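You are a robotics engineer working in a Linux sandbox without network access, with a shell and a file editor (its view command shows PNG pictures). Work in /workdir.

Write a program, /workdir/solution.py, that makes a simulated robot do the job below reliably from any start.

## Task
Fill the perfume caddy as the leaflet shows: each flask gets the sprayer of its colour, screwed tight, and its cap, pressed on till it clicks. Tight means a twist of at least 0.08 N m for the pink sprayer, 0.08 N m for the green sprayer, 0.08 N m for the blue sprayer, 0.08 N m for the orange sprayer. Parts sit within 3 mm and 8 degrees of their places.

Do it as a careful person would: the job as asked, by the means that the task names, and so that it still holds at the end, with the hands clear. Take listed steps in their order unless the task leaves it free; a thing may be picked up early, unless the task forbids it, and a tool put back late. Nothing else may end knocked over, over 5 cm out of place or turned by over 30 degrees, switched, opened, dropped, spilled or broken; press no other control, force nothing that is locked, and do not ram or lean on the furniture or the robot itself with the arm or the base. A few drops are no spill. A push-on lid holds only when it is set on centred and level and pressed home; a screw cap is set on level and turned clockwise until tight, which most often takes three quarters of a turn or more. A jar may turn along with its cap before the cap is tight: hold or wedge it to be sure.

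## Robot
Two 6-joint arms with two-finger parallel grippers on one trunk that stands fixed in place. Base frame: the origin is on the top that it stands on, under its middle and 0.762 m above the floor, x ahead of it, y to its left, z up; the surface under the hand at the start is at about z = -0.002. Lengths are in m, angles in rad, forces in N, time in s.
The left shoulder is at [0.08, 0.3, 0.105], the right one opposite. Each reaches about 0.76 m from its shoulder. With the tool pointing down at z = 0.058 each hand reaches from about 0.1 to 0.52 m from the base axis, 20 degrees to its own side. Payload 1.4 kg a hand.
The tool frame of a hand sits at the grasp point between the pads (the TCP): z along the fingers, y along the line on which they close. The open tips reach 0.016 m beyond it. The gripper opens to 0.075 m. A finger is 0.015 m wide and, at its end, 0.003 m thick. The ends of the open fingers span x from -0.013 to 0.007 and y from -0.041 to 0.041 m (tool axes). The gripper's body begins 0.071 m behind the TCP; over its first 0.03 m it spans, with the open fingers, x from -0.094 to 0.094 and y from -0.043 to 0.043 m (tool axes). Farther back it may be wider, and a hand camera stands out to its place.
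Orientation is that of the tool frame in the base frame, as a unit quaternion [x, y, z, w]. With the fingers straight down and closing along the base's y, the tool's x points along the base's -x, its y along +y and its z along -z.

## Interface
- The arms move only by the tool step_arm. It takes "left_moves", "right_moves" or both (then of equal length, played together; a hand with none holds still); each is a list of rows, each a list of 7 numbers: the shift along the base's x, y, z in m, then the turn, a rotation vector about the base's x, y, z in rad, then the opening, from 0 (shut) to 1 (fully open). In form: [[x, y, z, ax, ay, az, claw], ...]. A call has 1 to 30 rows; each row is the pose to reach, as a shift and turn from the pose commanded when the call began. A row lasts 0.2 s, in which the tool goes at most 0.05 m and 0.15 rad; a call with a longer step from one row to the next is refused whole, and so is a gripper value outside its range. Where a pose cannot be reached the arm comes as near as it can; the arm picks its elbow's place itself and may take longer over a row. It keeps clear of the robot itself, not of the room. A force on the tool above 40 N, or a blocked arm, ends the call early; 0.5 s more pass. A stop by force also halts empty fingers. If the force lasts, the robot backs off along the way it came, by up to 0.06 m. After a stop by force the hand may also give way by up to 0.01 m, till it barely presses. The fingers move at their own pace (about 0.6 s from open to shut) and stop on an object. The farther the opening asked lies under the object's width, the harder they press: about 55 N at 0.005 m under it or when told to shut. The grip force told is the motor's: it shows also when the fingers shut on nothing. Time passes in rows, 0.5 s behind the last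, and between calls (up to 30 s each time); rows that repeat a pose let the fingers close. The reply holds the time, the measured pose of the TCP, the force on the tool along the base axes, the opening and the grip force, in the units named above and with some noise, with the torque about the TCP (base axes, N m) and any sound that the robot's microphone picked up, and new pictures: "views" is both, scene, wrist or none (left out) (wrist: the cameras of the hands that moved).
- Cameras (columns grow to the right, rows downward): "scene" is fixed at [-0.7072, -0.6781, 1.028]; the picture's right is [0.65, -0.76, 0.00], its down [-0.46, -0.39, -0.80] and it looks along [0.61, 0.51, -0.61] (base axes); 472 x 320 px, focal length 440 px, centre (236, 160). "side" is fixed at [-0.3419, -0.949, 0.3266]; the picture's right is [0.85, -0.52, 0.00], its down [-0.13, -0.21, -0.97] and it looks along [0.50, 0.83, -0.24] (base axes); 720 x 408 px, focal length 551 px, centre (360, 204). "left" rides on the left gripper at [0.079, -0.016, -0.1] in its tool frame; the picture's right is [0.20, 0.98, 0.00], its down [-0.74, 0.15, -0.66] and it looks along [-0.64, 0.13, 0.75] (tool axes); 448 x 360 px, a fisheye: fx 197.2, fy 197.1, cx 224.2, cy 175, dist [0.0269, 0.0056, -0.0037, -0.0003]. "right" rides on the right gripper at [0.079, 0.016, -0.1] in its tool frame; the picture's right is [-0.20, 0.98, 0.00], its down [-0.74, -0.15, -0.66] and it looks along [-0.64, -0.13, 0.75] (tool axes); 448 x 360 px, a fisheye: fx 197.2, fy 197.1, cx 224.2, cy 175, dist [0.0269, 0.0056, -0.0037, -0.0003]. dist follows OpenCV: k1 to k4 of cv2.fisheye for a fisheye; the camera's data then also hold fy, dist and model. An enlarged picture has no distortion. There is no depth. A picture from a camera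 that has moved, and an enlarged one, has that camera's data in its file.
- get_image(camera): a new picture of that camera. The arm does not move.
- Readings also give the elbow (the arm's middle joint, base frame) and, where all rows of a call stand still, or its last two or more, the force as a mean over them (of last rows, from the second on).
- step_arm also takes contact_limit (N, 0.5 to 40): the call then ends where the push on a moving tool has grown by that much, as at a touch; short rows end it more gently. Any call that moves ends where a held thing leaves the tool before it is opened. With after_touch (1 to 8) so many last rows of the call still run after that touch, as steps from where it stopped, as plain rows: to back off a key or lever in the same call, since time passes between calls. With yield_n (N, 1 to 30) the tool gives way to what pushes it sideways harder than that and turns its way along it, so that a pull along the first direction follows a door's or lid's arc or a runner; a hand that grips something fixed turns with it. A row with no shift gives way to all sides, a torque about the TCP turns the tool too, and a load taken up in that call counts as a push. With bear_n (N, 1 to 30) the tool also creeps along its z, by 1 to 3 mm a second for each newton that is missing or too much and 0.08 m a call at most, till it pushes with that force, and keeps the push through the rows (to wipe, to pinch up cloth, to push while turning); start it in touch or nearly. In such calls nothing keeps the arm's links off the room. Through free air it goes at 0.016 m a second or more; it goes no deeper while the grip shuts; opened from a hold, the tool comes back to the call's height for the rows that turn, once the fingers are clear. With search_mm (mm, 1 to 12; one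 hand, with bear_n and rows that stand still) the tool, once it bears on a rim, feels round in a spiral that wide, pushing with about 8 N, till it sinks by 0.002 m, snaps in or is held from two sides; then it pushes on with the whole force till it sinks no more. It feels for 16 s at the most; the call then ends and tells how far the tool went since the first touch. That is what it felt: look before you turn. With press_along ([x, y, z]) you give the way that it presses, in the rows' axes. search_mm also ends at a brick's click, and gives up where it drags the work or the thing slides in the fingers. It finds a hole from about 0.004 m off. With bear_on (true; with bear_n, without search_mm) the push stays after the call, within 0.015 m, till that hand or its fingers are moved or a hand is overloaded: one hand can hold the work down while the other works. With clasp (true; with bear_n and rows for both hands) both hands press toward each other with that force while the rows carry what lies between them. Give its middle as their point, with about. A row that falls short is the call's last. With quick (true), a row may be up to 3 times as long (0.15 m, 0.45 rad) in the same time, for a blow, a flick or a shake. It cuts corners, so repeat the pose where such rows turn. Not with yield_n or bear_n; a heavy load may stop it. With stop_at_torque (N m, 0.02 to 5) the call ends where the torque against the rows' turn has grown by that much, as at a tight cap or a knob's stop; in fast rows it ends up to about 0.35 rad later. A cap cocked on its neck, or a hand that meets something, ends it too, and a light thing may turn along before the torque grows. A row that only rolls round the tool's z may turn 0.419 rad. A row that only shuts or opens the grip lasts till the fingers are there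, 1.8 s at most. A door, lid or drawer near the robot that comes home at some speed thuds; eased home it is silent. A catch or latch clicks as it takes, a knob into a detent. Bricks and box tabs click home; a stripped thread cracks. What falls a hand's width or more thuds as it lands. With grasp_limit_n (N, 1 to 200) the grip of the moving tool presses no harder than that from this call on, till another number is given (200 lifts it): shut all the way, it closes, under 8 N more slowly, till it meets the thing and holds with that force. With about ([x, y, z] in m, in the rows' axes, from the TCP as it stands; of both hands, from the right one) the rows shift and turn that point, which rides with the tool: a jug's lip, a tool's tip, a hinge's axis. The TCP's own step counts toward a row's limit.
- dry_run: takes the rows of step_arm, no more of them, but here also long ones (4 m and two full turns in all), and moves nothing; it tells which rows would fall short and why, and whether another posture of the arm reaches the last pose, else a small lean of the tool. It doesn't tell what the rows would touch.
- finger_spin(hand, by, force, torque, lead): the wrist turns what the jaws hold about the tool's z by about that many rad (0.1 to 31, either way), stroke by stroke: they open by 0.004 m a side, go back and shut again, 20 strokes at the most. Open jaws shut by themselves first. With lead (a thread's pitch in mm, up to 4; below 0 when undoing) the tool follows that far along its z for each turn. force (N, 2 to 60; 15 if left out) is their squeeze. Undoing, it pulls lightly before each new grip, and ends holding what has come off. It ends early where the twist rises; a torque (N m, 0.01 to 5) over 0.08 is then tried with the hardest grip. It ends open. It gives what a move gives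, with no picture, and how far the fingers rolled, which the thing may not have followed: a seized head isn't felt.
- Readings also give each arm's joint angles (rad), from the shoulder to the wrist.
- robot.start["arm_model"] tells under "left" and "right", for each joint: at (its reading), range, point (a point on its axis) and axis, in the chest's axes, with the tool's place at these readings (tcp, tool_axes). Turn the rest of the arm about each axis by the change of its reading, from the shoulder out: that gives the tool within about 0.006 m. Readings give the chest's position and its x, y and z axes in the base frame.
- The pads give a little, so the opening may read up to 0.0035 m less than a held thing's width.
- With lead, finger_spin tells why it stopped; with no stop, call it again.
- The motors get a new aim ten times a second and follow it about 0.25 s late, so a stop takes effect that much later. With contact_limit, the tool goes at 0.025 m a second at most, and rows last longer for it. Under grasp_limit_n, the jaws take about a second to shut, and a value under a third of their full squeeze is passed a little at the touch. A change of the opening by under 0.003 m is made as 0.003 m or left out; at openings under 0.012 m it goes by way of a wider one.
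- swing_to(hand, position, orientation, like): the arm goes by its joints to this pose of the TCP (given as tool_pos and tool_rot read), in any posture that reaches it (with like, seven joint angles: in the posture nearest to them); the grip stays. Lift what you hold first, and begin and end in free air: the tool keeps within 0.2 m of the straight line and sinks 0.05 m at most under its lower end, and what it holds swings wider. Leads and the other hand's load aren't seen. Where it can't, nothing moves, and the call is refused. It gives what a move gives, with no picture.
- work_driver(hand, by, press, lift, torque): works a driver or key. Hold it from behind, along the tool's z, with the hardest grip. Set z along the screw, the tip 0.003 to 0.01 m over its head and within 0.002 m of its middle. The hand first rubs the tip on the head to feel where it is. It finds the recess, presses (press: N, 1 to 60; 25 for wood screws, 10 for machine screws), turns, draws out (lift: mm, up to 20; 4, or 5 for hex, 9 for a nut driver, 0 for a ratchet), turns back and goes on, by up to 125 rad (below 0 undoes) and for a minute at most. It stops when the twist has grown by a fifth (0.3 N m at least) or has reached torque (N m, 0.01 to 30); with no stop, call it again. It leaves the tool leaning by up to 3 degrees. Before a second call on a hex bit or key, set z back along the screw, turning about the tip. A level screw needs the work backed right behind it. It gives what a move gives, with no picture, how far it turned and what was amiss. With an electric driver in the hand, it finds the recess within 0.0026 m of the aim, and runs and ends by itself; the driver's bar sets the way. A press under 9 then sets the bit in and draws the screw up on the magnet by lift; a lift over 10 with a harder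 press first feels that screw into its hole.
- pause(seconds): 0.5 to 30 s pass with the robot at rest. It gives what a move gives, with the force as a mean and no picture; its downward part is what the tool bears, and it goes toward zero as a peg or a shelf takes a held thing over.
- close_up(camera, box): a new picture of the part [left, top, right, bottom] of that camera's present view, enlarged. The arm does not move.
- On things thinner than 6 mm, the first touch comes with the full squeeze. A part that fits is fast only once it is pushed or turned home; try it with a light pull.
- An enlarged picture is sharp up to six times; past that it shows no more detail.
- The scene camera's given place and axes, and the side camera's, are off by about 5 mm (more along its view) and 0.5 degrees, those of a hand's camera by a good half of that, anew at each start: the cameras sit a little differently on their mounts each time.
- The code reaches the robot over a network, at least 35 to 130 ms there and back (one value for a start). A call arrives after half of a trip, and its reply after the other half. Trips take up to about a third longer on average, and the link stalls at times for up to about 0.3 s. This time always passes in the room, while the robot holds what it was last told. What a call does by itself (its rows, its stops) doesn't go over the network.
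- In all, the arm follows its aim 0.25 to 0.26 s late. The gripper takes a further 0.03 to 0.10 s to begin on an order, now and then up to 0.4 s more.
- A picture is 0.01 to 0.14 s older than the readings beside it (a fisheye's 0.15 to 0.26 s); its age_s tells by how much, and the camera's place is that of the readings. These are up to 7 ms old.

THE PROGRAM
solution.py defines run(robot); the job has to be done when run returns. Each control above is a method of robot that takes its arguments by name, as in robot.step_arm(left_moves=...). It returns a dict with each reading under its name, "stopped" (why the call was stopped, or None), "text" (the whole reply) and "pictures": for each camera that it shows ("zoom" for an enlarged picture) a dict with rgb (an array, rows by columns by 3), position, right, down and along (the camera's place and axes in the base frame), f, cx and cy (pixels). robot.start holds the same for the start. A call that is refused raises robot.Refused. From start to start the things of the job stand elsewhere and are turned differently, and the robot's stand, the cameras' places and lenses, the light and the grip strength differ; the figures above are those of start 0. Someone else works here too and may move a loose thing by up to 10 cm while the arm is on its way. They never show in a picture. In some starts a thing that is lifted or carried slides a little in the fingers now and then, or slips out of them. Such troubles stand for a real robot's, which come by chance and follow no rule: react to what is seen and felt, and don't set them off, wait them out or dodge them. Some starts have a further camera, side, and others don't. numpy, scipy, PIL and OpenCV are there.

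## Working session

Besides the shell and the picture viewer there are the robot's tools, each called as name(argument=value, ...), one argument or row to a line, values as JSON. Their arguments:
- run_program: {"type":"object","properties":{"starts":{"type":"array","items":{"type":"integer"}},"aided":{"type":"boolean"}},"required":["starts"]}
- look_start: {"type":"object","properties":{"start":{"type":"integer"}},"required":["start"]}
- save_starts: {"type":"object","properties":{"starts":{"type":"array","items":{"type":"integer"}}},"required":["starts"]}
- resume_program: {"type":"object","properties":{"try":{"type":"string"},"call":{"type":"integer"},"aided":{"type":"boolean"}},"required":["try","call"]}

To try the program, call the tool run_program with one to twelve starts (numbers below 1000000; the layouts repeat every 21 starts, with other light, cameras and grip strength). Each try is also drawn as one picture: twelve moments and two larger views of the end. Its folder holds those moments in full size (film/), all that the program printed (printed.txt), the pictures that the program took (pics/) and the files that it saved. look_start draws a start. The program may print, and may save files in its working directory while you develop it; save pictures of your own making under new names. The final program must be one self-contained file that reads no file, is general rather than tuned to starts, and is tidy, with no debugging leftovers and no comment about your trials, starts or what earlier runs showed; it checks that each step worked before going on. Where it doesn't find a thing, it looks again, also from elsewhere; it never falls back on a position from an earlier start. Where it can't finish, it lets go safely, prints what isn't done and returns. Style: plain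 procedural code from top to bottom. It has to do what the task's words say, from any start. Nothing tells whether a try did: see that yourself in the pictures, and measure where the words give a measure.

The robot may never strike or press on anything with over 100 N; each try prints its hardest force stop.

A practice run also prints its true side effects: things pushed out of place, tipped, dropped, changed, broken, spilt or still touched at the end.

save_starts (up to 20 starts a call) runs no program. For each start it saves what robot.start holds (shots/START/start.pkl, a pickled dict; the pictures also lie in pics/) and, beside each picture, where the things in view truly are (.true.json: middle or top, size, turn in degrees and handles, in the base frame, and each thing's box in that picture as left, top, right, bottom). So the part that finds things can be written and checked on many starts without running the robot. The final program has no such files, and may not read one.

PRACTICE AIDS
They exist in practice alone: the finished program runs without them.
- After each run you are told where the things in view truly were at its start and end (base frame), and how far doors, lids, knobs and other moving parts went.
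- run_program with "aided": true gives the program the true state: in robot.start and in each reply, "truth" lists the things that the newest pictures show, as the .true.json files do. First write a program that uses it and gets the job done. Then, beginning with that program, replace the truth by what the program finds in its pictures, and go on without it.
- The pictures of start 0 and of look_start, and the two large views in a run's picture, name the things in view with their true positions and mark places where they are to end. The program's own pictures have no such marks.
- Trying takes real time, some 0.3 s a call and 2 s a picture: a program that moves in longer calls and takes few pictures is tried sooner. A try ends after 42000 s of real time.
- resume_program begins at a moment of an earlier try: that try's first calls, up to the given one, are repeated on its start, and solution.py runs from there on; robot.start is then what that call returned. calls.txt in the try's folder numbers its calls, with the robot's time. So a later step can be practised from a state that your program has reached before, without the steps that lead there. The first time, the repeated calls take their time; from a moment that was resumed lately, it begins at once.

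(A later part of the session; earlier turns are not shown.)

```bash
cd /workdir && cat src/07_finding.py src/04_shapes.py
```

```text
# ---------------------------------------------------------------- finding the things

CELL, SPACE_LOW, SPACE_HIGH = 5 * MM, np.array([-0.62, -0.2, -0.026]), np.array([0.42, 0.3, 0.06])


def find_chest(views, rig):
    """Looks for the chest along the board's far side."""
    model = make_body("chest", chest_solids())
    chests = [placed(model, rig[0].pose @ frame([x, y, 0])) for x in np.arange(-0.27, 0, 0.03) for y in (0.17, 0.2)]
    spread = np.array([0.02, 0.02, 0.001, 0.001, 0.001, 0.05])
    chest = max(chests, key=lambda each: refine(each, views, spread, (0.024, 0.008), rig))
    refine(chest, views, spread, (0.006,), rig)
    return chest


def learn_light(arm, views, origin):
    """Notes how this arm's camera renders the caddy, the board and the table."""
    def typical(xs, ys, z):
        points = to_world(origin, box(xs, ys, (z,)) * MM)
        return np.nanmedian(colours_at([view for view in views if view.arm is arm], points), (0, 1))
    white = typical(range(-140, 100, 10), (-35, -25, 25, 35), 0)
    arm.light = Record(white=white, board=typical(range(-480, 300, 20), (-90, -70, 70), BOARD_TOP) / white,
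                       table=typical(range(-480, 300, 20), (-140, -120), TABLE_TOP) / white)


def paint_map(view):
    """For each pixel, one bit for every paint that it could show."""
    if not hasattr(view, "paints"):
        light, focal = view.arm.light, view.lens["f"]
        rgb = cv2.GaussianBlur(view.rgb.astype(np.float32) + 1, (0, 0), 0.3 + focal / 600) / light.white
        hue, depth, value = cv2.split(cv2.cvtColor(rgb, cv2.COLOR_RGB2HSV))
        tint = rgb / (rgb @ np.ones((3, 1), np.float32))
        board, table = [np.abs(tint - ground / ground.sum()) @ np.ones(3, np.float32) < limit
                        for ground, limit in ((light.board, 0.055), (light.table, 0.11))]
        shade = np.log(value + 0.1)
        detail = cv2.GaussianBlur(np.abs(shade - cv2.GaussianBlur(shade, (0, 0), focal / 100)), (0, 0), focal / 150)
        detail = np.minimum(500 * detail, 255).astype(np.uint8)
        busy = detail > 12 + 1.5 * cv2.medianBlur(detail, int(min(focal / 4, 250)) | 1)
        warm = depth > 1.15 - light.table.min() / light.table.max()
        grey = (depth < 0.3) & ~board & ~table
        masks = dict(pink=(hue > 315) & (depth > 0.3),
                     green=(abs(hue - 125) < 30) & (depth > 0.3),
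                     blue=(abs(hue - 217) < 16) & (depth > 0.45),
                     orange=(abs(hue - 25) < 16) & warm,
                     gold=(abs(hue - 37) < 17) & (warm | busy & (depth > 0.5)),
                     white=grey & (value > 0.7 * light.board.max()),
                     black=grey & (value < 0.8 * light.board.max()),
                     steel=(grey | busy & (depth < 0.5)) & ~((abs(hue - 150) < 45) & (depth > 0.15)),
                     ground=(board | table) & ~busy)
        view.paints = sum(mask.astype(np.uint16) << PAINTS.index(paint) for paint, mask in masks.items())
    return view.paints


def painted(view, *paints):
    bits = sum(1 << PAINTS.index(paint) for paint in set(paints))
    return (paint_map(view) & bits > 0) * view.clear.astype(np.float32)


def paint_votes(views, points, others=()):
    """For each paint and point, how many views show that paint there; row 0 counts all views."""
    votes = np.zeros((len(PAINTS), len(points)), np.int16)
    for view in views:
        local = to_local(view.pose, points).astype(np.float32)
        ahead = np.flatnonzero(local[:, 2] > 0.02)
        bits = look_up((paint_map(view) | 1) * view.clear, to_pixels(view.lens, local[ahead]).round())
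        bits[hidden(points[ahead], view.pose[:3, 3], others, 1 * MM)] = 0
        votes[:, ahead] += (bits >> np.arange(len(PAINTS), dtype=np.uint16)[:, None] & 1).astype(np.int16)
    return votes


def paint_space(views, world):
    """Cells over the table, and for each paint the share of the views that show it there."""
    cells = grid(*[np.arange(low, high, CELL) for low, high in zip(SPACE_LOW, SPACE_HIGH)])
    points = to_world(world.origin, cells.reshape(-1, 3))
    votes = paint_votes(views, points)
    filled = (votes[0] >= 2) & (votes[PAINTS.index("ground")] < 0.4 * votes[0])
    filled[filled] = distance(world.chest, points[filled]) > 4 * MM
    votes[:, ~filled] = 0
    votes[:, filled] = paint_votes(views, points[filled], [world.board, world.caddy, world.chest])
    votes[PAINTS.index("ground")] = votes[0] - votes[PAINTS.index("ground")]
    return dict(zip(PAINTS, (votes / (votes[0] + np.float32(1))).reshape((-1,) + cells.shape[:3])))


def blobs(share):
    """Middles of the compact blobs in a paint's shares, in the cells' frame, the strongest first."""
    weight = share ** 3
    mass = ndimage.gaussian_filter(weight, 1.2) - 1.5 * ndimage.gaussian_filter(weight, (4, 4, 1.2))
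    peaks = np.argwhere((mass == ndimage.maximum_filter(mass, 3)) & (mass > 0.01))
    cells, middles = np.argwhere(weight > 0.005), []
    for middle in sorted(peaks, key=lambda peak: -mass[tuple(peak)])[:60]:
        near = cells[norm(cells - middle) < 8]
        for _ in range(3):
            middle = np.average(near, 0, weight[tuple(near.T)] * np.exp(-(norm(near - middle) / 2.6) ** 4))
        if all(norm(middle - other) > 2.5 for other in middles):
            middles.append(middle)
    return [SPACE_LOW + CELL * middle for middle in middles]


def pointing(axes):
    """Rotations that bring z onto the axes and keep y level."""
    return turn(Z, heading(axes)) @ turn(Y, np.arccos(np.clip(axes[..., 2], -1, 1)))


def rested(world, part, poses):
    """The poses lowered or raised till the part touches the ground."""
    corners = to_world(poses, part.corners)
    inner = 0.7 * corners + 0.3 * poses[..., None, :3, 3]
    return shifted(poses, (ground_under(world, inner) - corners[..., 2]).max(-1)[..., None] * Z)


def filling(part, views, poses, shifts):
    """For each pose and shift, how well the outlines of the part's pieces enclose their paints."""
    scores = []
    for piece in part.solids:
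        if not piece.paint or piece.flat:
            continue
        corners = to_world(poses, piece.corners[::1 + len(piece.corners) // 40])
        middle, score = corners.mean((0, 1)), 0
        for view in views:
            around = turn(Z, np.arange(8) * np.pi / 4)[:, 0] @ pointing(unit(view.pose[:3, 3] - middle)).T
            rim = np.take_along_axis(corners, (corners @ around.T).argmax(1)[..., None], 1)
            rim, around = (rim + np.roll(rim, 1, 1)) / 2, unit(around + np.roll(around, 1, 0))
            moves, own = project(view, middle + shifts) - project(view, middle), painted(view, piece.paint)
            inside, outside = [project(view, rim + gap * MM * around)[:, None] + moves[:, None]
                               for gap in (-1.5, 6 if piece.paint == "steel" else 3)]
            covered = (own + painted(view, *[other.paint for other in part.solids])) / 2 if piece is part.core else own
            score += (look_up(covered, inside) - 0.8 * look_up(own, outside)).mean(-1) / len(views)
        scores.append(np.maximum(score, 0) + 0.1)
    return np.prod(scores, 0) ** (1 / len(scores))


def likely_poses(world, part, views, middle):
    """Ways in which the part could stand or lie with its main piece near the middle, and a score."""
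    tilts = dict(flask=[90], sprayer=np.arange(8, 125, 8), cap=[18, 90, 180], funnel=[15, 115],
                 dropper=[80, 100])[part.kind]
    headings = np.arange(0, 360, 6 if part.kind == "sprayer" else 12) * DEG
    upright = turn(Z, np.arange(0, 90, 22.5 if part.kind == "flask" else 90) * DEG)
    turns = np.vstack([upright, *(turn(Z, headings)[:, None] @ turn(Y, np.multiply(tilts, DEG)))])
    poses = frame(middle, turns) @ frame(-part.core.middle)
    if part.kind == "sprayer":
        shifts = box(*[(-3, 0, 3)] * 3) * MM
    else:
        poses, shifts = rested(world, part, poses), box(*[np.linspace(-9, 9, 7)] * 2, (0,)) * MM
    scores = filling(part, views, poses, shifts)
    poses, scores = shifted(poses, shifts[scores.argmax(1)]), scores.max(1)
    best, chosen = scores.max(), list(poses[:len(upright)])
    while len(chosen) < 7:
        scores -= poses[:, :3, 2] @ chosen[-1][:3, 2] > np.cos(17 * DEG)
        chosen.append(poses[scores.argmax()])
    return best, chosen


def best_views(views, point, others, count):
    """The sharpest views of a point, each from another place."""
    chosen = []
    for view in sorted(views, key=lambda each: norm(each.pose[:3, 3] - point) / each.lens["f"]):
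        eye = view.pose[:3, 3]
        if len(chosen) == count or any(norm(eye - other.pose[:3, 3]) <= MM for other in chosen):
            continue
        if in_picture(view, point + box(*[(-9, 9)] * 3) * MM).mean() > 0.7 and not hidden(point[None], eye, others):
            chosen.append(view)
    return chosen


def likeness(part, views, others):
    """How well the views show every paint of the part where it is placed, from 0 to 1."""
    edges = gather_edges(views, part, 3 * MM, others)
    if edges is None:
        return 0.0
    _, merit = nearest_edges(edges, 0 * edges.grain, 0.6 * MM)
    paints = part.paints[edges.index]
    counts = np.bincount(paints)
    means = (np.bincount(paints, merit) + 1.5) / (counts + 10)
    top = max(to_world(part.pose, part.corners)[:, 2]) - part.pose[2, 3]
    votes = paint_votes(views, part.pose[:3, 3] + top * Z + box((-6, 0, 6), (-6, 0, 6), (25,)) * MM)
    taller = len(views) > 3 and not votes[PAINTS.index("ground")].all()
    return np.exp(np.average(np.log(means), weights=np.sqrt(counts))) * (1 - 0.25 * taller)


def fit_part(part, poses, views, others):
    """The part at the best of the poses after refinement, with its likeness."""
    spread, tries = np.repeat([4 * MM, 0.2], 3), [placed(part, pose) for pose in poses]
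    for count, reaches, keep in ((5, (5 * MM,), 3), (9, (4 * MM, 2.5 * MM), 1)):
        for each in tries:
            refine(each, views[:count], spread, reaches, others)
            each.likeness = likeness(each, views[:count], others)
        tries = sorted(tries, key=lambda each: -each.likeness)[:keep]
    return tries[0]


def others_than(world, *parts):
    return [body for body in (world.board, world.caddy, world.chest, world.shunned, *world.parts)
            if body.pose is not None and all(body is not part for part in parts)]


def sightings(world, part, views, space):
    """Fits of the part to the likeliest blobs that no other thing accounts for, the best first."""
    others, tries = others_than(world, part), []
    covered = sum(space[paint] for paint in {piece.paint for piece in part.solids} - {None})
    for middle in blobs(np.minimum(np.minimum(covered, space[None]), 1.4 * space[part.core.paint])):
        point = to_world(world.origin, middle)
        if len(tries) < 16 and all(distance(body, point) > 0 for body in others):
            near = best_views(views, point, others, 9)
            if near:
                tries.append((*likely_poses(world, part, near[:6], point), near))
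    tries.sort(key=lambda each: -each[0])
    return sorted([fit_part(part, poses, near, others) for _, poses, near in tries[:4]], key=lambda fit: -fit.likeness)


def note_clutter(world, space):
    """Whatever else stands on the table: cells never seen as ground, from the table up."""
    solid_cells = (space["ground"] > 0.88 * space[None]) & (space[None] > 0.7)
    world.clutter = np.cumprod(solid_cells, 2).astype(bool) & solid_cells[..., :3].all(2, keepdims=True)
    sort_out_clutter(world)


def sort_out_clutter(world):
    """Takes the known things out of the clutter, and measures the room around the rest."""
    points = to_world(world.origin, SPACE_LOW + CELL * np.argwhere(world.clutter[..., :1]))
    known = np.min([distance(body, points) for body in others_than(world)], 0) < 12 * MM
    for arm in world.arms:
        known |= norm((points - arm.base[:3, 3])[:, :2]) < 0.15
    world.clutter[world.clutter[..., 0]] &= ~known[:, None]
    world.room = CELL * ndimage.distance_transform_edt(~np.pad(world.clutter, ((0, 0), (0, 0), (0, 14))))


# ---------------------------------------------------------------- shapes (given in mm)

COLOURS = ("pink", "green", "blue", "orange")
PAINTS = (None, *COLOURS, "gold", "white", "black", "steel", "ground")


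def box(x, y, z):
    return grid(x, y, z).reshape(-1, 3).astype(float)


def lathe(*profile, at=(0, 0), sides=24):
    """Corners of the body of revolution with the given (radius, height) pairs."""
    angles = np.arange(sides) * 2 * np.pi / sides
    return np.array([(at[0] + r * np.cos(a), at[1] + r * np.sin(a), z) for r, z in profile for a in angles])


def solid(corners, paint=None, opaque=True, spacing=3.0):
    """A convex piece. Its edge samples hold a point, a direction and both faces' normals."""
    corners = np.asarray(corners, float) * MM
    hull = ConvexHull(corners)
    samples = [np.zeros((0, 4, 3))]
    for (face, corner), other in np.ndenumerate(hull.neighbors):
        first, second = hull.equations[[face, other], :3]
        if spacing and other > face and first @ second < 0.9999:
            a, b = corners[np.delete(hull.simplices[face], corner)]
            count = max(1, round(norm(b - a) / (spacing * MM)))
            if norm(b - a) > 0.3 * MM:
                samples.append([(a + (b - a) * (k + 0.5) / count, unit(b - a), first, second) for k in range(count)])
    middle = (corners.min(0) + corners.max(0)) / 2
    planes, bevels = np.unique(hull.equations.round(7) + 0.0, axis=0), unit(np.delete(box(*[(-1, 0, 1)] * 3), 13, 0))
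    return Record(corners=corners, planes=planes, bounds=np.r_[planes, np.c_[bevels, -(corners @ bevels.T).max(0)]],
                  paint=paint, opaque=opaque, flat=np.ptp(corners, axis=0).min() < MM, samples=np.vstack(samples),
                  middle=middle, radius=norm(corners - middle).max())


def marking(corners, facing=1, spacing=3.0):
    """A flat outline on a top or bottom face, such as the mouth of a hole."""
    piece = solid(np.vstack([corners, corners - 0.02 * Z]), None, False, spacing)
    piece.samples = piece.samples[piece.samples[:, 2:, 2].max(1) > 0.9]
    piece.samples[:, 2:] = unit(facing * Z + 0.35 * np.cross(piece.samples[:, 1:2], [Z, -Z]))
    return piece


def make_body(name, solids, pose=np.eye(4), **more):
    counts = [len(piece.samples) for piece in solids]
    corners = np.vstack([piece.corners for piece in solids])
    return Record(name=name, solids=solids, pose=pose, corners=corners, radius=norm(corners).max(),
                  samples=np.vstack([piece.samples for piece in solids]),
                  opaque=np.repeat([piece.opaque for piece in solids], counts),
                  paints=np.repeat([PAINTS.index(piece.paint) for piece in solids], counts), **more)


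def placed(body, pose):
    return Record(**{**vars(body), "pose": pose})


def edge_clouds(bodies):
    return [to_world(body.pose, np.vstack([piece.corners, piece.samples[:, 0]]))
            for body in bodies for piece in body.solids]


def flask_solids(colour):
    label = box((14.1, 14.2), (-11, 11), (-0.55, 13.45))
    return [solid(box((-14, 14), (-14, 14), (-34, 24.5)), opaque=False, spacing=0),
            solid(lathe((7.3, 24.5), (7.3, 34)), opaque=False, spacing=0),
            solid(box((-11.6, 11.6), (-11.6, 11.6), (-26.5, 17.7)), colour),
            *[solid(label @ turn(Z, k * np.pi / 2), "white") for k in range(4)]]


def sprayer_solids(colour):
    return [solid(lathe((10.9, -8), (10.9, 8)), colour),
            solid(lathe((6.5, 8), (6.5, 21), (5.5, 22), sides=16), "steel"),
            solid(lathe((1.6, -54), (1.6, -8), sides=14), "white")]


def cap_solids(colour):
    return [solid(lathe((12.55, -13.6), (12.55, 12.6), (11.3, 14)), colour),
            *[marking(lathe(rim), facing=-1) for rim in ((8.1, -13.6), (6.6, -12.3))]]


def funnel_solids(_):
    return [solid(lathe((16, -18), (16, -8.6), (3, 5.3), sides=36), "steel"),
            solid(lathe((3.05, 5.3), (3.05, 18), sides=14))]


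def dropper_solids(_):
    return [solid(lathe((8.5, -5.3), (8.5, 5.6)), "gold"),
            solid(lathe((5.7, 5.6), (6.6, 10), (6.6, 22), (5.8, 25), (4.2, 26.7), (1, 27.5), sides=16), "black"),
            solid(lathe((3.6, -26.5), (3.6, -5.3), sides=14))]


def make_part(kind, colour=None):
    solids = dict(flask=flask_solids, sprayer=sprayer_solids, cap=cap_solids, funnel=funnel_solids,
                  dropper=dropper_solids)[kind](colour)
    return make_body(f"{colour} {kind}" if colour else kind, solids, None, kind=kind, colour=colour,
                     core=next(piece for piece in solids if piece.paint), missed=0, seated=False, fast=False,
                     delivered=False, tries=0, failed_picks=[])


POCKETS = dict(zip(COLOURS, (-117.0, -57.0, 3.0, 63.0)))
BOSS, HOLE = (120.0, -19.9), (120.0, 25.5)
CADDY_HALF, BOARD_HALF, BOARD_MIDDLE = (147.15, 42.7), (410, 125), (-92.5, 20)
BOARD_TOP, TABLE_TOP = -28, -34
STANDS = [(-382, 105, 22), (-307, 105, 22), (-112, 105, 22), (-37, 105, 22), (113, 105, -4)]


def caddy_solids():
    return [solid(box(*np.outer(CADDY_HALF, (-1, 1)), (BOARD_TOP + 1, -0.7)), spacing=8),
            solid(lathe((13, 0), (13, 5), (11, 7), at=BOSS)),
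            *[marking(lathe(rim, at=HOLE, sides=16)) for rim in ((5.7, 0), (4.15, -1.5))],
            *[marking(box((x - half, x + half), (-half, half), (z,)), spacing=5)
              for x in POCKETS.values() for half, z in ((16.2, 0), (14.7, -1.5))]]


def board_solids():
    corners = [lathe((12, TABLE_TOP), (12, BOARD_TOP), at=BOARD_MIDDLE + np.subtract(BOARD_HALF, 12) * (x, y), sides=12)
               for x in (-1, 1) for y in (-1, 1)]
    return [solid(np.vstack(corners), spacing=16),
            *[solid(box((x - 14, x + 14), (y - 14, y + 14), (BOARD_TOP, top)), spacing=8) for x, y, top in STANDS],
            *[marking(lathe((3, top - 1), at=(x, y), sides=12)) for x, y, top in STANDS[:4]]]


def ground_under(world, points):
    """Height of the table, the board or the caddy under the points."""
    on_board = (np.abs(to_local(world.board.pose, points)[..., :2] / MM - BOARD_MIDDLE) < BOARD_HALF).all(-1)
    on_caddy = (np.abs(to_local(world.caddy.pose, points)[..., :2] / MM) < CADDY_HALF).all(-1)
    return world.board.pose[2, 3] + MM * np.select([on_caddy, on_board], [0, BOARD_TOP], TABLE_TOP)


def chest_solids():
    """The chest of drawers behind the board, with its handles and the leaflet on its easel."""
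    handles = [np.vstack([box((-x, x), (y, 0), (z - 5, z + 5)) for x, y in ((54, -1), (40, -21), (18, -34))])
               for z in (12, 81)]
    leaflet = box((-210, 210), (0, 3), (-10, 292)) @ turn(X, 30 * DEG) + (0, -19, 140)
    return [*[solid(box((-165.5, 165.5), (0, 12), z), spacing=12) for z in ((-22, 43), (49, 113))],
            solid(box((-170, 170), (6, 220), (TABLE_TOP, 127)), spacing=0),
            solid(leaflet, spacing=12),
            solid(np.vstack([leaflet, box((-210, 210), (160,), (127,))]), opaque=False, spacing=0),
            *[solid(corners, opaque=False, spacing=0) for corners in handles]]


def shunned_solids():
    """Room beyond the board's far corners for things too tall or too clear for the survey to show."""
    tall = lathe((70, TABLE_TOP), (115, 100), (105, 360), at=(-618, 245), sides=12)
    low = box((80, 135), (190, 310), (TABLE_TOP, 2))
    return [solid(corners, opaque=False, spacing=0) for corners in (tall, low)]


def finger_piece(*sections):
    """Corners of a finger's stretch from (z, x of its slanted edge, thickness) sections."""
    return np.vstack([box((back, 7), (0, thickness), (z,)) for z, back, thickness in sections])


FINGER_SECTIONS = [(16, -4, 3), (-15, -33, 8), (-35, -57, 16), (-48, -95, 23), (-68, -95, 23)]
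FINGERS = [make_body("finger", [solid(finger_piece(*pair) * [1, side, 1])
                                for pair in zip(FINGER_SECTIONS, FINGER_SECTIONS[1:])]) for side in (-1, 1)]
PALM = make_body("palm", [solid(box((-90, 9), (-45, 45), (-86, -66))),
                          solid(lathe((30, -190), (30, -86), at=(-44, 0), sides=12)),
                          solid(box((-91, -70), (-20, 20), (-113, -86)))])


def hand_bodies(pose, width):
    return [placed(PALM, pose)] + [placed(finger, pose @ frame(side * width / 2 * Y))
                                   for finger, side in zip(FINGERS, (-1, 1))]


def hidden(points, eye, bodies, margin=-0.25 * MM):
    """Which points have a body, grown by the margin, between them and the eye."""
    covered = np.zeros(len(points), bool)
    if not len(points):
        return covered
    middle = points.mean(0)
    spread = norm(points - middle).max() + margin
    for body in bodies:
        if norm(np.cross(body.pose[:3, 3] - middle, unit(eye - middle))) > body.radius + spread:
            continue
        start, origin = to_local(body.pose, points), to_local(body.pose, eye)
        way = origin - start
        for piece in body.solids:
            if not piece.opaque:
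                continue
            share = np.clip(dot(piece.middle - start, way) / dot(way, way), 0, 1)
            near = ~covered & (norm(start + share[:, None] * way - piece.middle) < piece.radius + margin)
            if near.any():
                height = start[near] @ piece.planes[:, :3].T + piece.planes[:, 3] - margin
                rate = way[near] @ piece.planes[:, :3].T + 1e-12
                enter = np.where(rate < 0, -height / rate, 0).max(1)
                covered[near] = np.where(rate > 0, -height / rate, 1).min(1) > np.maximum(enter, 0)
    return covered


def distance(body, points):
    """At least how far the points are outside the body; negative inside."""
    local = to_local(body.pose, points)
    return np.min([(local @ piece.bounds[:, :3].T + piece.bounds[:, 3]).max(-1) for piece in body.solids], 0)
```

```bash
cd /workdir && cat dev/harness.py | cut -c1-260; head -5 runs/049_start145/calls.txt | cut -c1-200; ls dev tools data | head -80
```

```text
# ================================================================ DEV HARNESS
import pickle, os, time, traceback, functools, sys
np.set_printoptions(suppress=True, precision=1, linewidth=200)
class Abort(BaseException): pass
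H = Record(part=None, setbacks=0, most=8, calls=0, truth={}, time=0, depth=0, world=None, n=0, out=open('log.txt', 'w'), last=None, start=int(os.getcwd().split('start')[-1].split('_')[0]) if 'start' in os.getcwd() else -1)
def say(*a):
    H.out.write('%4d %6.1f %s%s\n' % (H.calls, H.time, ' ' * H.depth, ' '.join(str(x) for x in a))); H.out.flush()
class Spy:
    def __init__(s, r): s.r = r; s.start = r.start; s.Refused = r.Refused; s.note(r.start)
    def note(s, rep):
        H.time = rep.get('time', H.time)
        for t in rep.get('truth', []):
            if 'tilt' not in t or 'centre' not in t or 'yaw' not in t or 'nail' in t['name']: continue
            w = t['name'].split(); n = (w[0] + ' ' + w[-1]) if w[0] in COLOURS else 'funnel' if 'funnel' in w else t['name']; old = H.truth.get(n); H.truth[n] = dict(t, call=H.calls)
            if old and H.world and n != H.part and (norm(np.subtract(old['centre'], t['centre'])) > .0025 or abs(old['tilt'] - t['tilt']) > 8): say('MOVED', n, 'since', old['call'], rig(np.array(old['centre']) - H.world.bias), 'tilt', old['tilt'], '->', true(n
            elif old and not H.world and norm(np.subtract(old['centre'], t['centre'])) > .004: say('MOVED in survey', n, old['centre'], t['centre'])
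    def __getattr__(s, n):
        def f(**k):
            if H.calls > 3200 or H.time > 4800: raise Abort('too long')
            H.calls += 1; rep = getattr(s.r, n)(**k); s.note(rep); H.last = rep if 'left_width' in rep or 'right_width' in rep else H.last or {}
            extra = [l for l in rep['text'].split('\n') if l.strip() and not l.startswith(('time', 'left_', 'right_', 'chest', 'truth')) and 'joints allow' not in l]
            if n not in ('get_image', 'close_up') and (rep['stopped'] or extra or n != 'step_arm'): say('!!', n, rep['stopped'], ' / '.join(extra)[:500])
            return rep
        return f
def rig(p): return to_local(H.world.origin, p) * 1000
def where(pose): return '%s tilt %.1f head %.0f' % (rig(pose[:3, 3]), np.arccos(np.clip(pose[2, 2], -1, 1)) / DEG, heading(pose[:3, 2 if pose[2, 2] < .99 else 0] @ H.world.board.pose[:3, :3]) / DEG)
def true(name):
    t = H.truth.get(name)
    if not t: return ''
    return 'TRUE@%d %s tilt %s yaw %s' % (t['call'], rig(np.array(t['centre']) - H.world.bias), t['tilt'], t['yaw'])
def mid(p):
    c = to_world(p.pose, (p.corners.min(0) + p.corners.max(0)) / 2); return 'mid %s' % rig(c)
def overlay(v, bodies, others=()):
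    im = np.ascontiguousarray((255 * (v.rgb[..., ::-1] / 255.) ** .75).astype(np.uint8))
    for b in bodies:
        for u in project(v, outline(v, b, others).points): cv2.circle(im, tuple((u * 8).round().astype(int).tolist()), 7, (0, 255, 255), -1, cv2.LINE_AA, 3)
    return im
def snap(tag, views, bodies=(), others=()):
    ims = [overlay(v, bodies, others) for v in views]; h = 400
    cv2.imwrite('v%04d_%s.jpg' % (H.calls, tag.replace(' ', '_')), np.hstack([cv2.resize(i, (int(i.shape[1] * h / i.shape[0]), h), interpolation=cv2.INTER_AREA) for i in ims]))
class Packer(pickle.Pickler):
    def persistent_id(s, o): return 'robot' if isinstance(o, Spy) else None
def dump(name, obj):
    with open(name, 'wb') as f: Packer(f).dump(obj)
def undump(name, robot=None):
    u = pickle.Unpickler(open(name, 'rb')); u.persistent_load = lambda _: robot; return u.load()
def checkpoint(world, tag):
    keep = [getattr(p, 'views', None) for p in world.parts]
    for p in world.parts: p.views = []
    dump('c%04d.pkl' % H.calls, world); say('CHECKPOINT', tag)
    for p, v in zip(world.parts, keep): p.views = v
def restore(robot, name, call):
    H.world = undump('/workdir/runs/%s/c%04d.pkl' % (name, call), robot); H.calls = call; return H.world
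def watch(name, after=None, before=None):
    if name not in globals(): return
    f = globals()[name]
    @functools.wraps(f)
    def g(*a, **k):
        if before: before(*a, **k)
        H.depth += 1
        try: r = f(*a, **k)
        except Setback as e:
            if not getattr(e, 'told', 0): say('SETBACK in', name, ':', e); e.told = 1
            raise
        finally: H.depth -= 1
        if after: after(r, *a, **k)
        return r
    globals()[name] = g
def d6(e): return '%s%s' % (e[:3] * 1000, e[3:] / DEG)
def _survey(_, w, nearer):
    H.world = w; t = H.truth.get('perfume caddy')
    w.bias = np.array(t['centre']) + [0, 0, .0105] - w.caddy.pose[:3, 3] if t else np.zeros(3)
    say('survey: support', H.support, 'bias', w.bias * 1000, 'rig', w.origin[:3, 3] * 1000)
    for p in w.parts: say(' ', p.name, p.pose is not None and where(p.pose) + ' ' + mid(p), true(p.name))
watch('survey', _survey)
def _align(c, stops, *a, **k): H.support = '%.2f' % c.support
watch('align_to_rig', _align)
def _prelook(w, arm, *a): H.cam = forward(nudged(arm.given_base, arm.belief[BASE]), arm.driven + joint_error(arm.driven, arm.belief))
watch('look', lambda v, w, arm, *a: say('look', arm.name, 'trim', d6(difference(tool(arm), H.cam)), H.support), _prelook)
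def _inspect(r, w, p):
    H.part = None
    say('inspect', p.name, r, '%.2f' % p.likeness, where(p.pose), mid(p), true(p.name)); snap('insp ' + p.name, p.views, [p], others_than(w, p))
watch('inspect', _inspect)
watch('choose_pick', lambda k, w, p: k.worth > HOPELESS and say('pick', k.arm.name, 'worth %.0f w%.0f h%.0f tilt %.0f slope %.0f pitch %.0f way %s' % (k.worth, k.hold.width * 1e3, k.height * 1e3, np.arccos(-k.tool[2, 2]) / DEG, np.arcsin(k.tool[2, 1]) / DEG, p
def grip_text(arm): return 'w %.1f grip %s pitch %.1f side %.1f' % (arm.width * 1e3, arm.grip[:3, 3] * 1e3, pitch_in_hand(np.eye(4), arm.grip) / DEG, arm.grip[1, 2] / DEG)
def _take(arm, w, k): say('took', k.part.name, grip_text(arm))
watch('take', _take, lambda w, k: setattr(H, 'part', k.part.name))
def _refine(r, b, views, spread, *a, **k):
    if sys._getframe(2).f_code.co_name == 'confirm':
        say('refine', sys._getframe(3).f_code.co_name, b.name, '%.2f' % r, d6(difference(b.pose, H.before)))
        if sys._getframe(3).f_code.co_name == 'take' or r < .3: snap('hover ' + b.name, views, [b], scenery(H.world, b))
watch('refine', _refine, lambda b, *a, **k: setattr(H, 'before', b.pose))
watch('take_readings', lambda r, arm, reply: setattr(arm, 'force', np.array(reply[arm.name + '_force'])))
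watch('twist', lambda r, arm: r > .07 and say('twist %.2f %.2f' % (r, arm.torque[2]), 'facing %.0f' % (heading(-tool(arm)[:3, 0]) / DEG)))
watch('pressing', None, lambda arm, q, f, p: f[2] < 1 and say('press', f, 'F', arm.force, d6(difference(tool(arm), forward(arm.base, q)))))
watch('lower', lambda r, arm, goal, h: say('lower', r, d6(difference(tool(arm), goal))))
watch('choose_stopover', lambda r, *a: say('stopover %.0f' % r.worth, where(r.released)))
watch('work_loose', lambda r, w, arm, g: say('loose', grip_text(arm)))
watch('check_rig', lambda r, w, *a: H.doubt and say('NOTE check_rig', d6(difference(w.board.pose, w.origin)), d6(difference(w.caddy.pose, w.origin)), true('perfume caddy')), lambda w, *a: setattr(H, 'doubt', w.in_doubt))
watch('clear_the_way', lambda r, w, p, k: r and say('NOTE cleared the way for', p.name))
for _n in ('make_room', 'look_over', 'screw', 'press', 'bring', 'recover', 'locate', 'set_in', 'put_down'): watch(_n)
watch('work_on', lambda r, w, p: say('DONE' if finished(p) else 'FAILED', p.name), lambda w, p: checkpoint(w, p.name))
def _grip(r, w, arm, *a):
    p = arm.held; say('check_grip', grip_text(arm), 'like %.2f' % likeness(p, p.views, scenery(w, p)), 'views', len(p.views), mid(p), true(p.name)); snap('grip ' + p.name, p.views, [p, w.caddy], scenery(w, p, w.caddy))
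watch('check_grip', _grip)
watch('home_in', lambda r, arm, goal, *a: say('home_in', d6(difference(tool(arm), goal))))
watch('straight', lambda r, arm, goal, *a, **k: H.world and say('straight', arm.name[0], rig(goal[:3, 3]), 'miss', d6(difference(tool(arm), goal)), 'F', arm.force, 'w %.1f' % (arm.width * 1e3)))
def _t(*a): H.t0 = time.process_time()
watch('plan_path', lambda r, w, arm, g: (r is None or len(r) > 1) and say('path', arm.name, r and len(r), '%.1fs' % (time.process_time() - H.t0)), _t)

_print = print
def print(*a):
    say('PRINT', *a); H.setbacks += 'Setback' in str(a[0])
    if isinstance(sys.exc_info()[1], ValueError): say('CRASH', traceback.format_exc()[-900:])
    if H.setbacks > H.most: raise Abort('setbacks')
def verdict():
    w = H.world; c = H.truth.get('perfume caddy'); n = open('log.txt').read()
    _print('setbacks', n.count('PRINT Setback'), 'unfinished', [p.name for p in w.parts if not finished(p)], 'MB', __import__('resource').getrusage(0).ru_maxrss // 1024, 'cpu %.0f' % time.process_time())
_run = run
def run(robot):
    try: _run(Spy(robot))
    except Abort as e: say('ABORT', e); _print('ABORT', e)
    except Exception as e: say('CRASH', repr(e), [(f.name, f.lineno) for f in traceback.extract_tb(e.__traceback__) if f.name != 'g']); _print('CRASH', repr(e))
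    checkpoint(H.world, 'end'); verdict()
1 2.0 s step_arm
2 3.8 s step_arm
3 4.8 s step_arm
4 5.6 s step_arm
5 5.7 s get_image
data:
c0.pkl
c1.pkl
c10.pkl
c11.pkl
c12.pkl
c13.pkl
c14.pkl
c15.pkl
c16.pkl
c18.pkl
c19.pkl
c2.pkl
c21.pkl
c22.pkl
c24.pkl
c26.pkl
c3.pkl
c4.pkl
c5.pkl
c6.pkl
c7.pkl
c8.pkl
c9.pkl
caddy.pkl
ch0.pkl
ch1.pkl
ch10.pkl
ch11.pkl
ch12.pkl
ch13.pkl
ch14.pkl
ch15.pkl
ch16.pkl
ch18.pkl
ch19.pkl
ch2.pkl
ch3.pkl
ch4.pkl
ch5.pkl
ch6.pkl
ch7.pkl
ch8.pkl
ch9.pkl
col.pkl
f0.pkl
f1.pkl
f10.pkl
f11.pkl
f12.pkl
f13.pkl
f14.pkl
f15.pkl
f16.pkl
f18.pkl
f19.pkl
f2.pkl
f21.pkl
f22.pkl
f24.pkl
f26.pkl
f3.pkl
f4.pkl
f5.pkl
f6.pkl
f7.pkl
f8.pkl
f9.pkl
g0.pkl
g1.pkl
g10.pkl
g11.pkl
g12.pkl
g13.pkl
g14.pkl
g15.pkl
g16.pkl
g18.pkl
g19.pkl
g2.pkl
```

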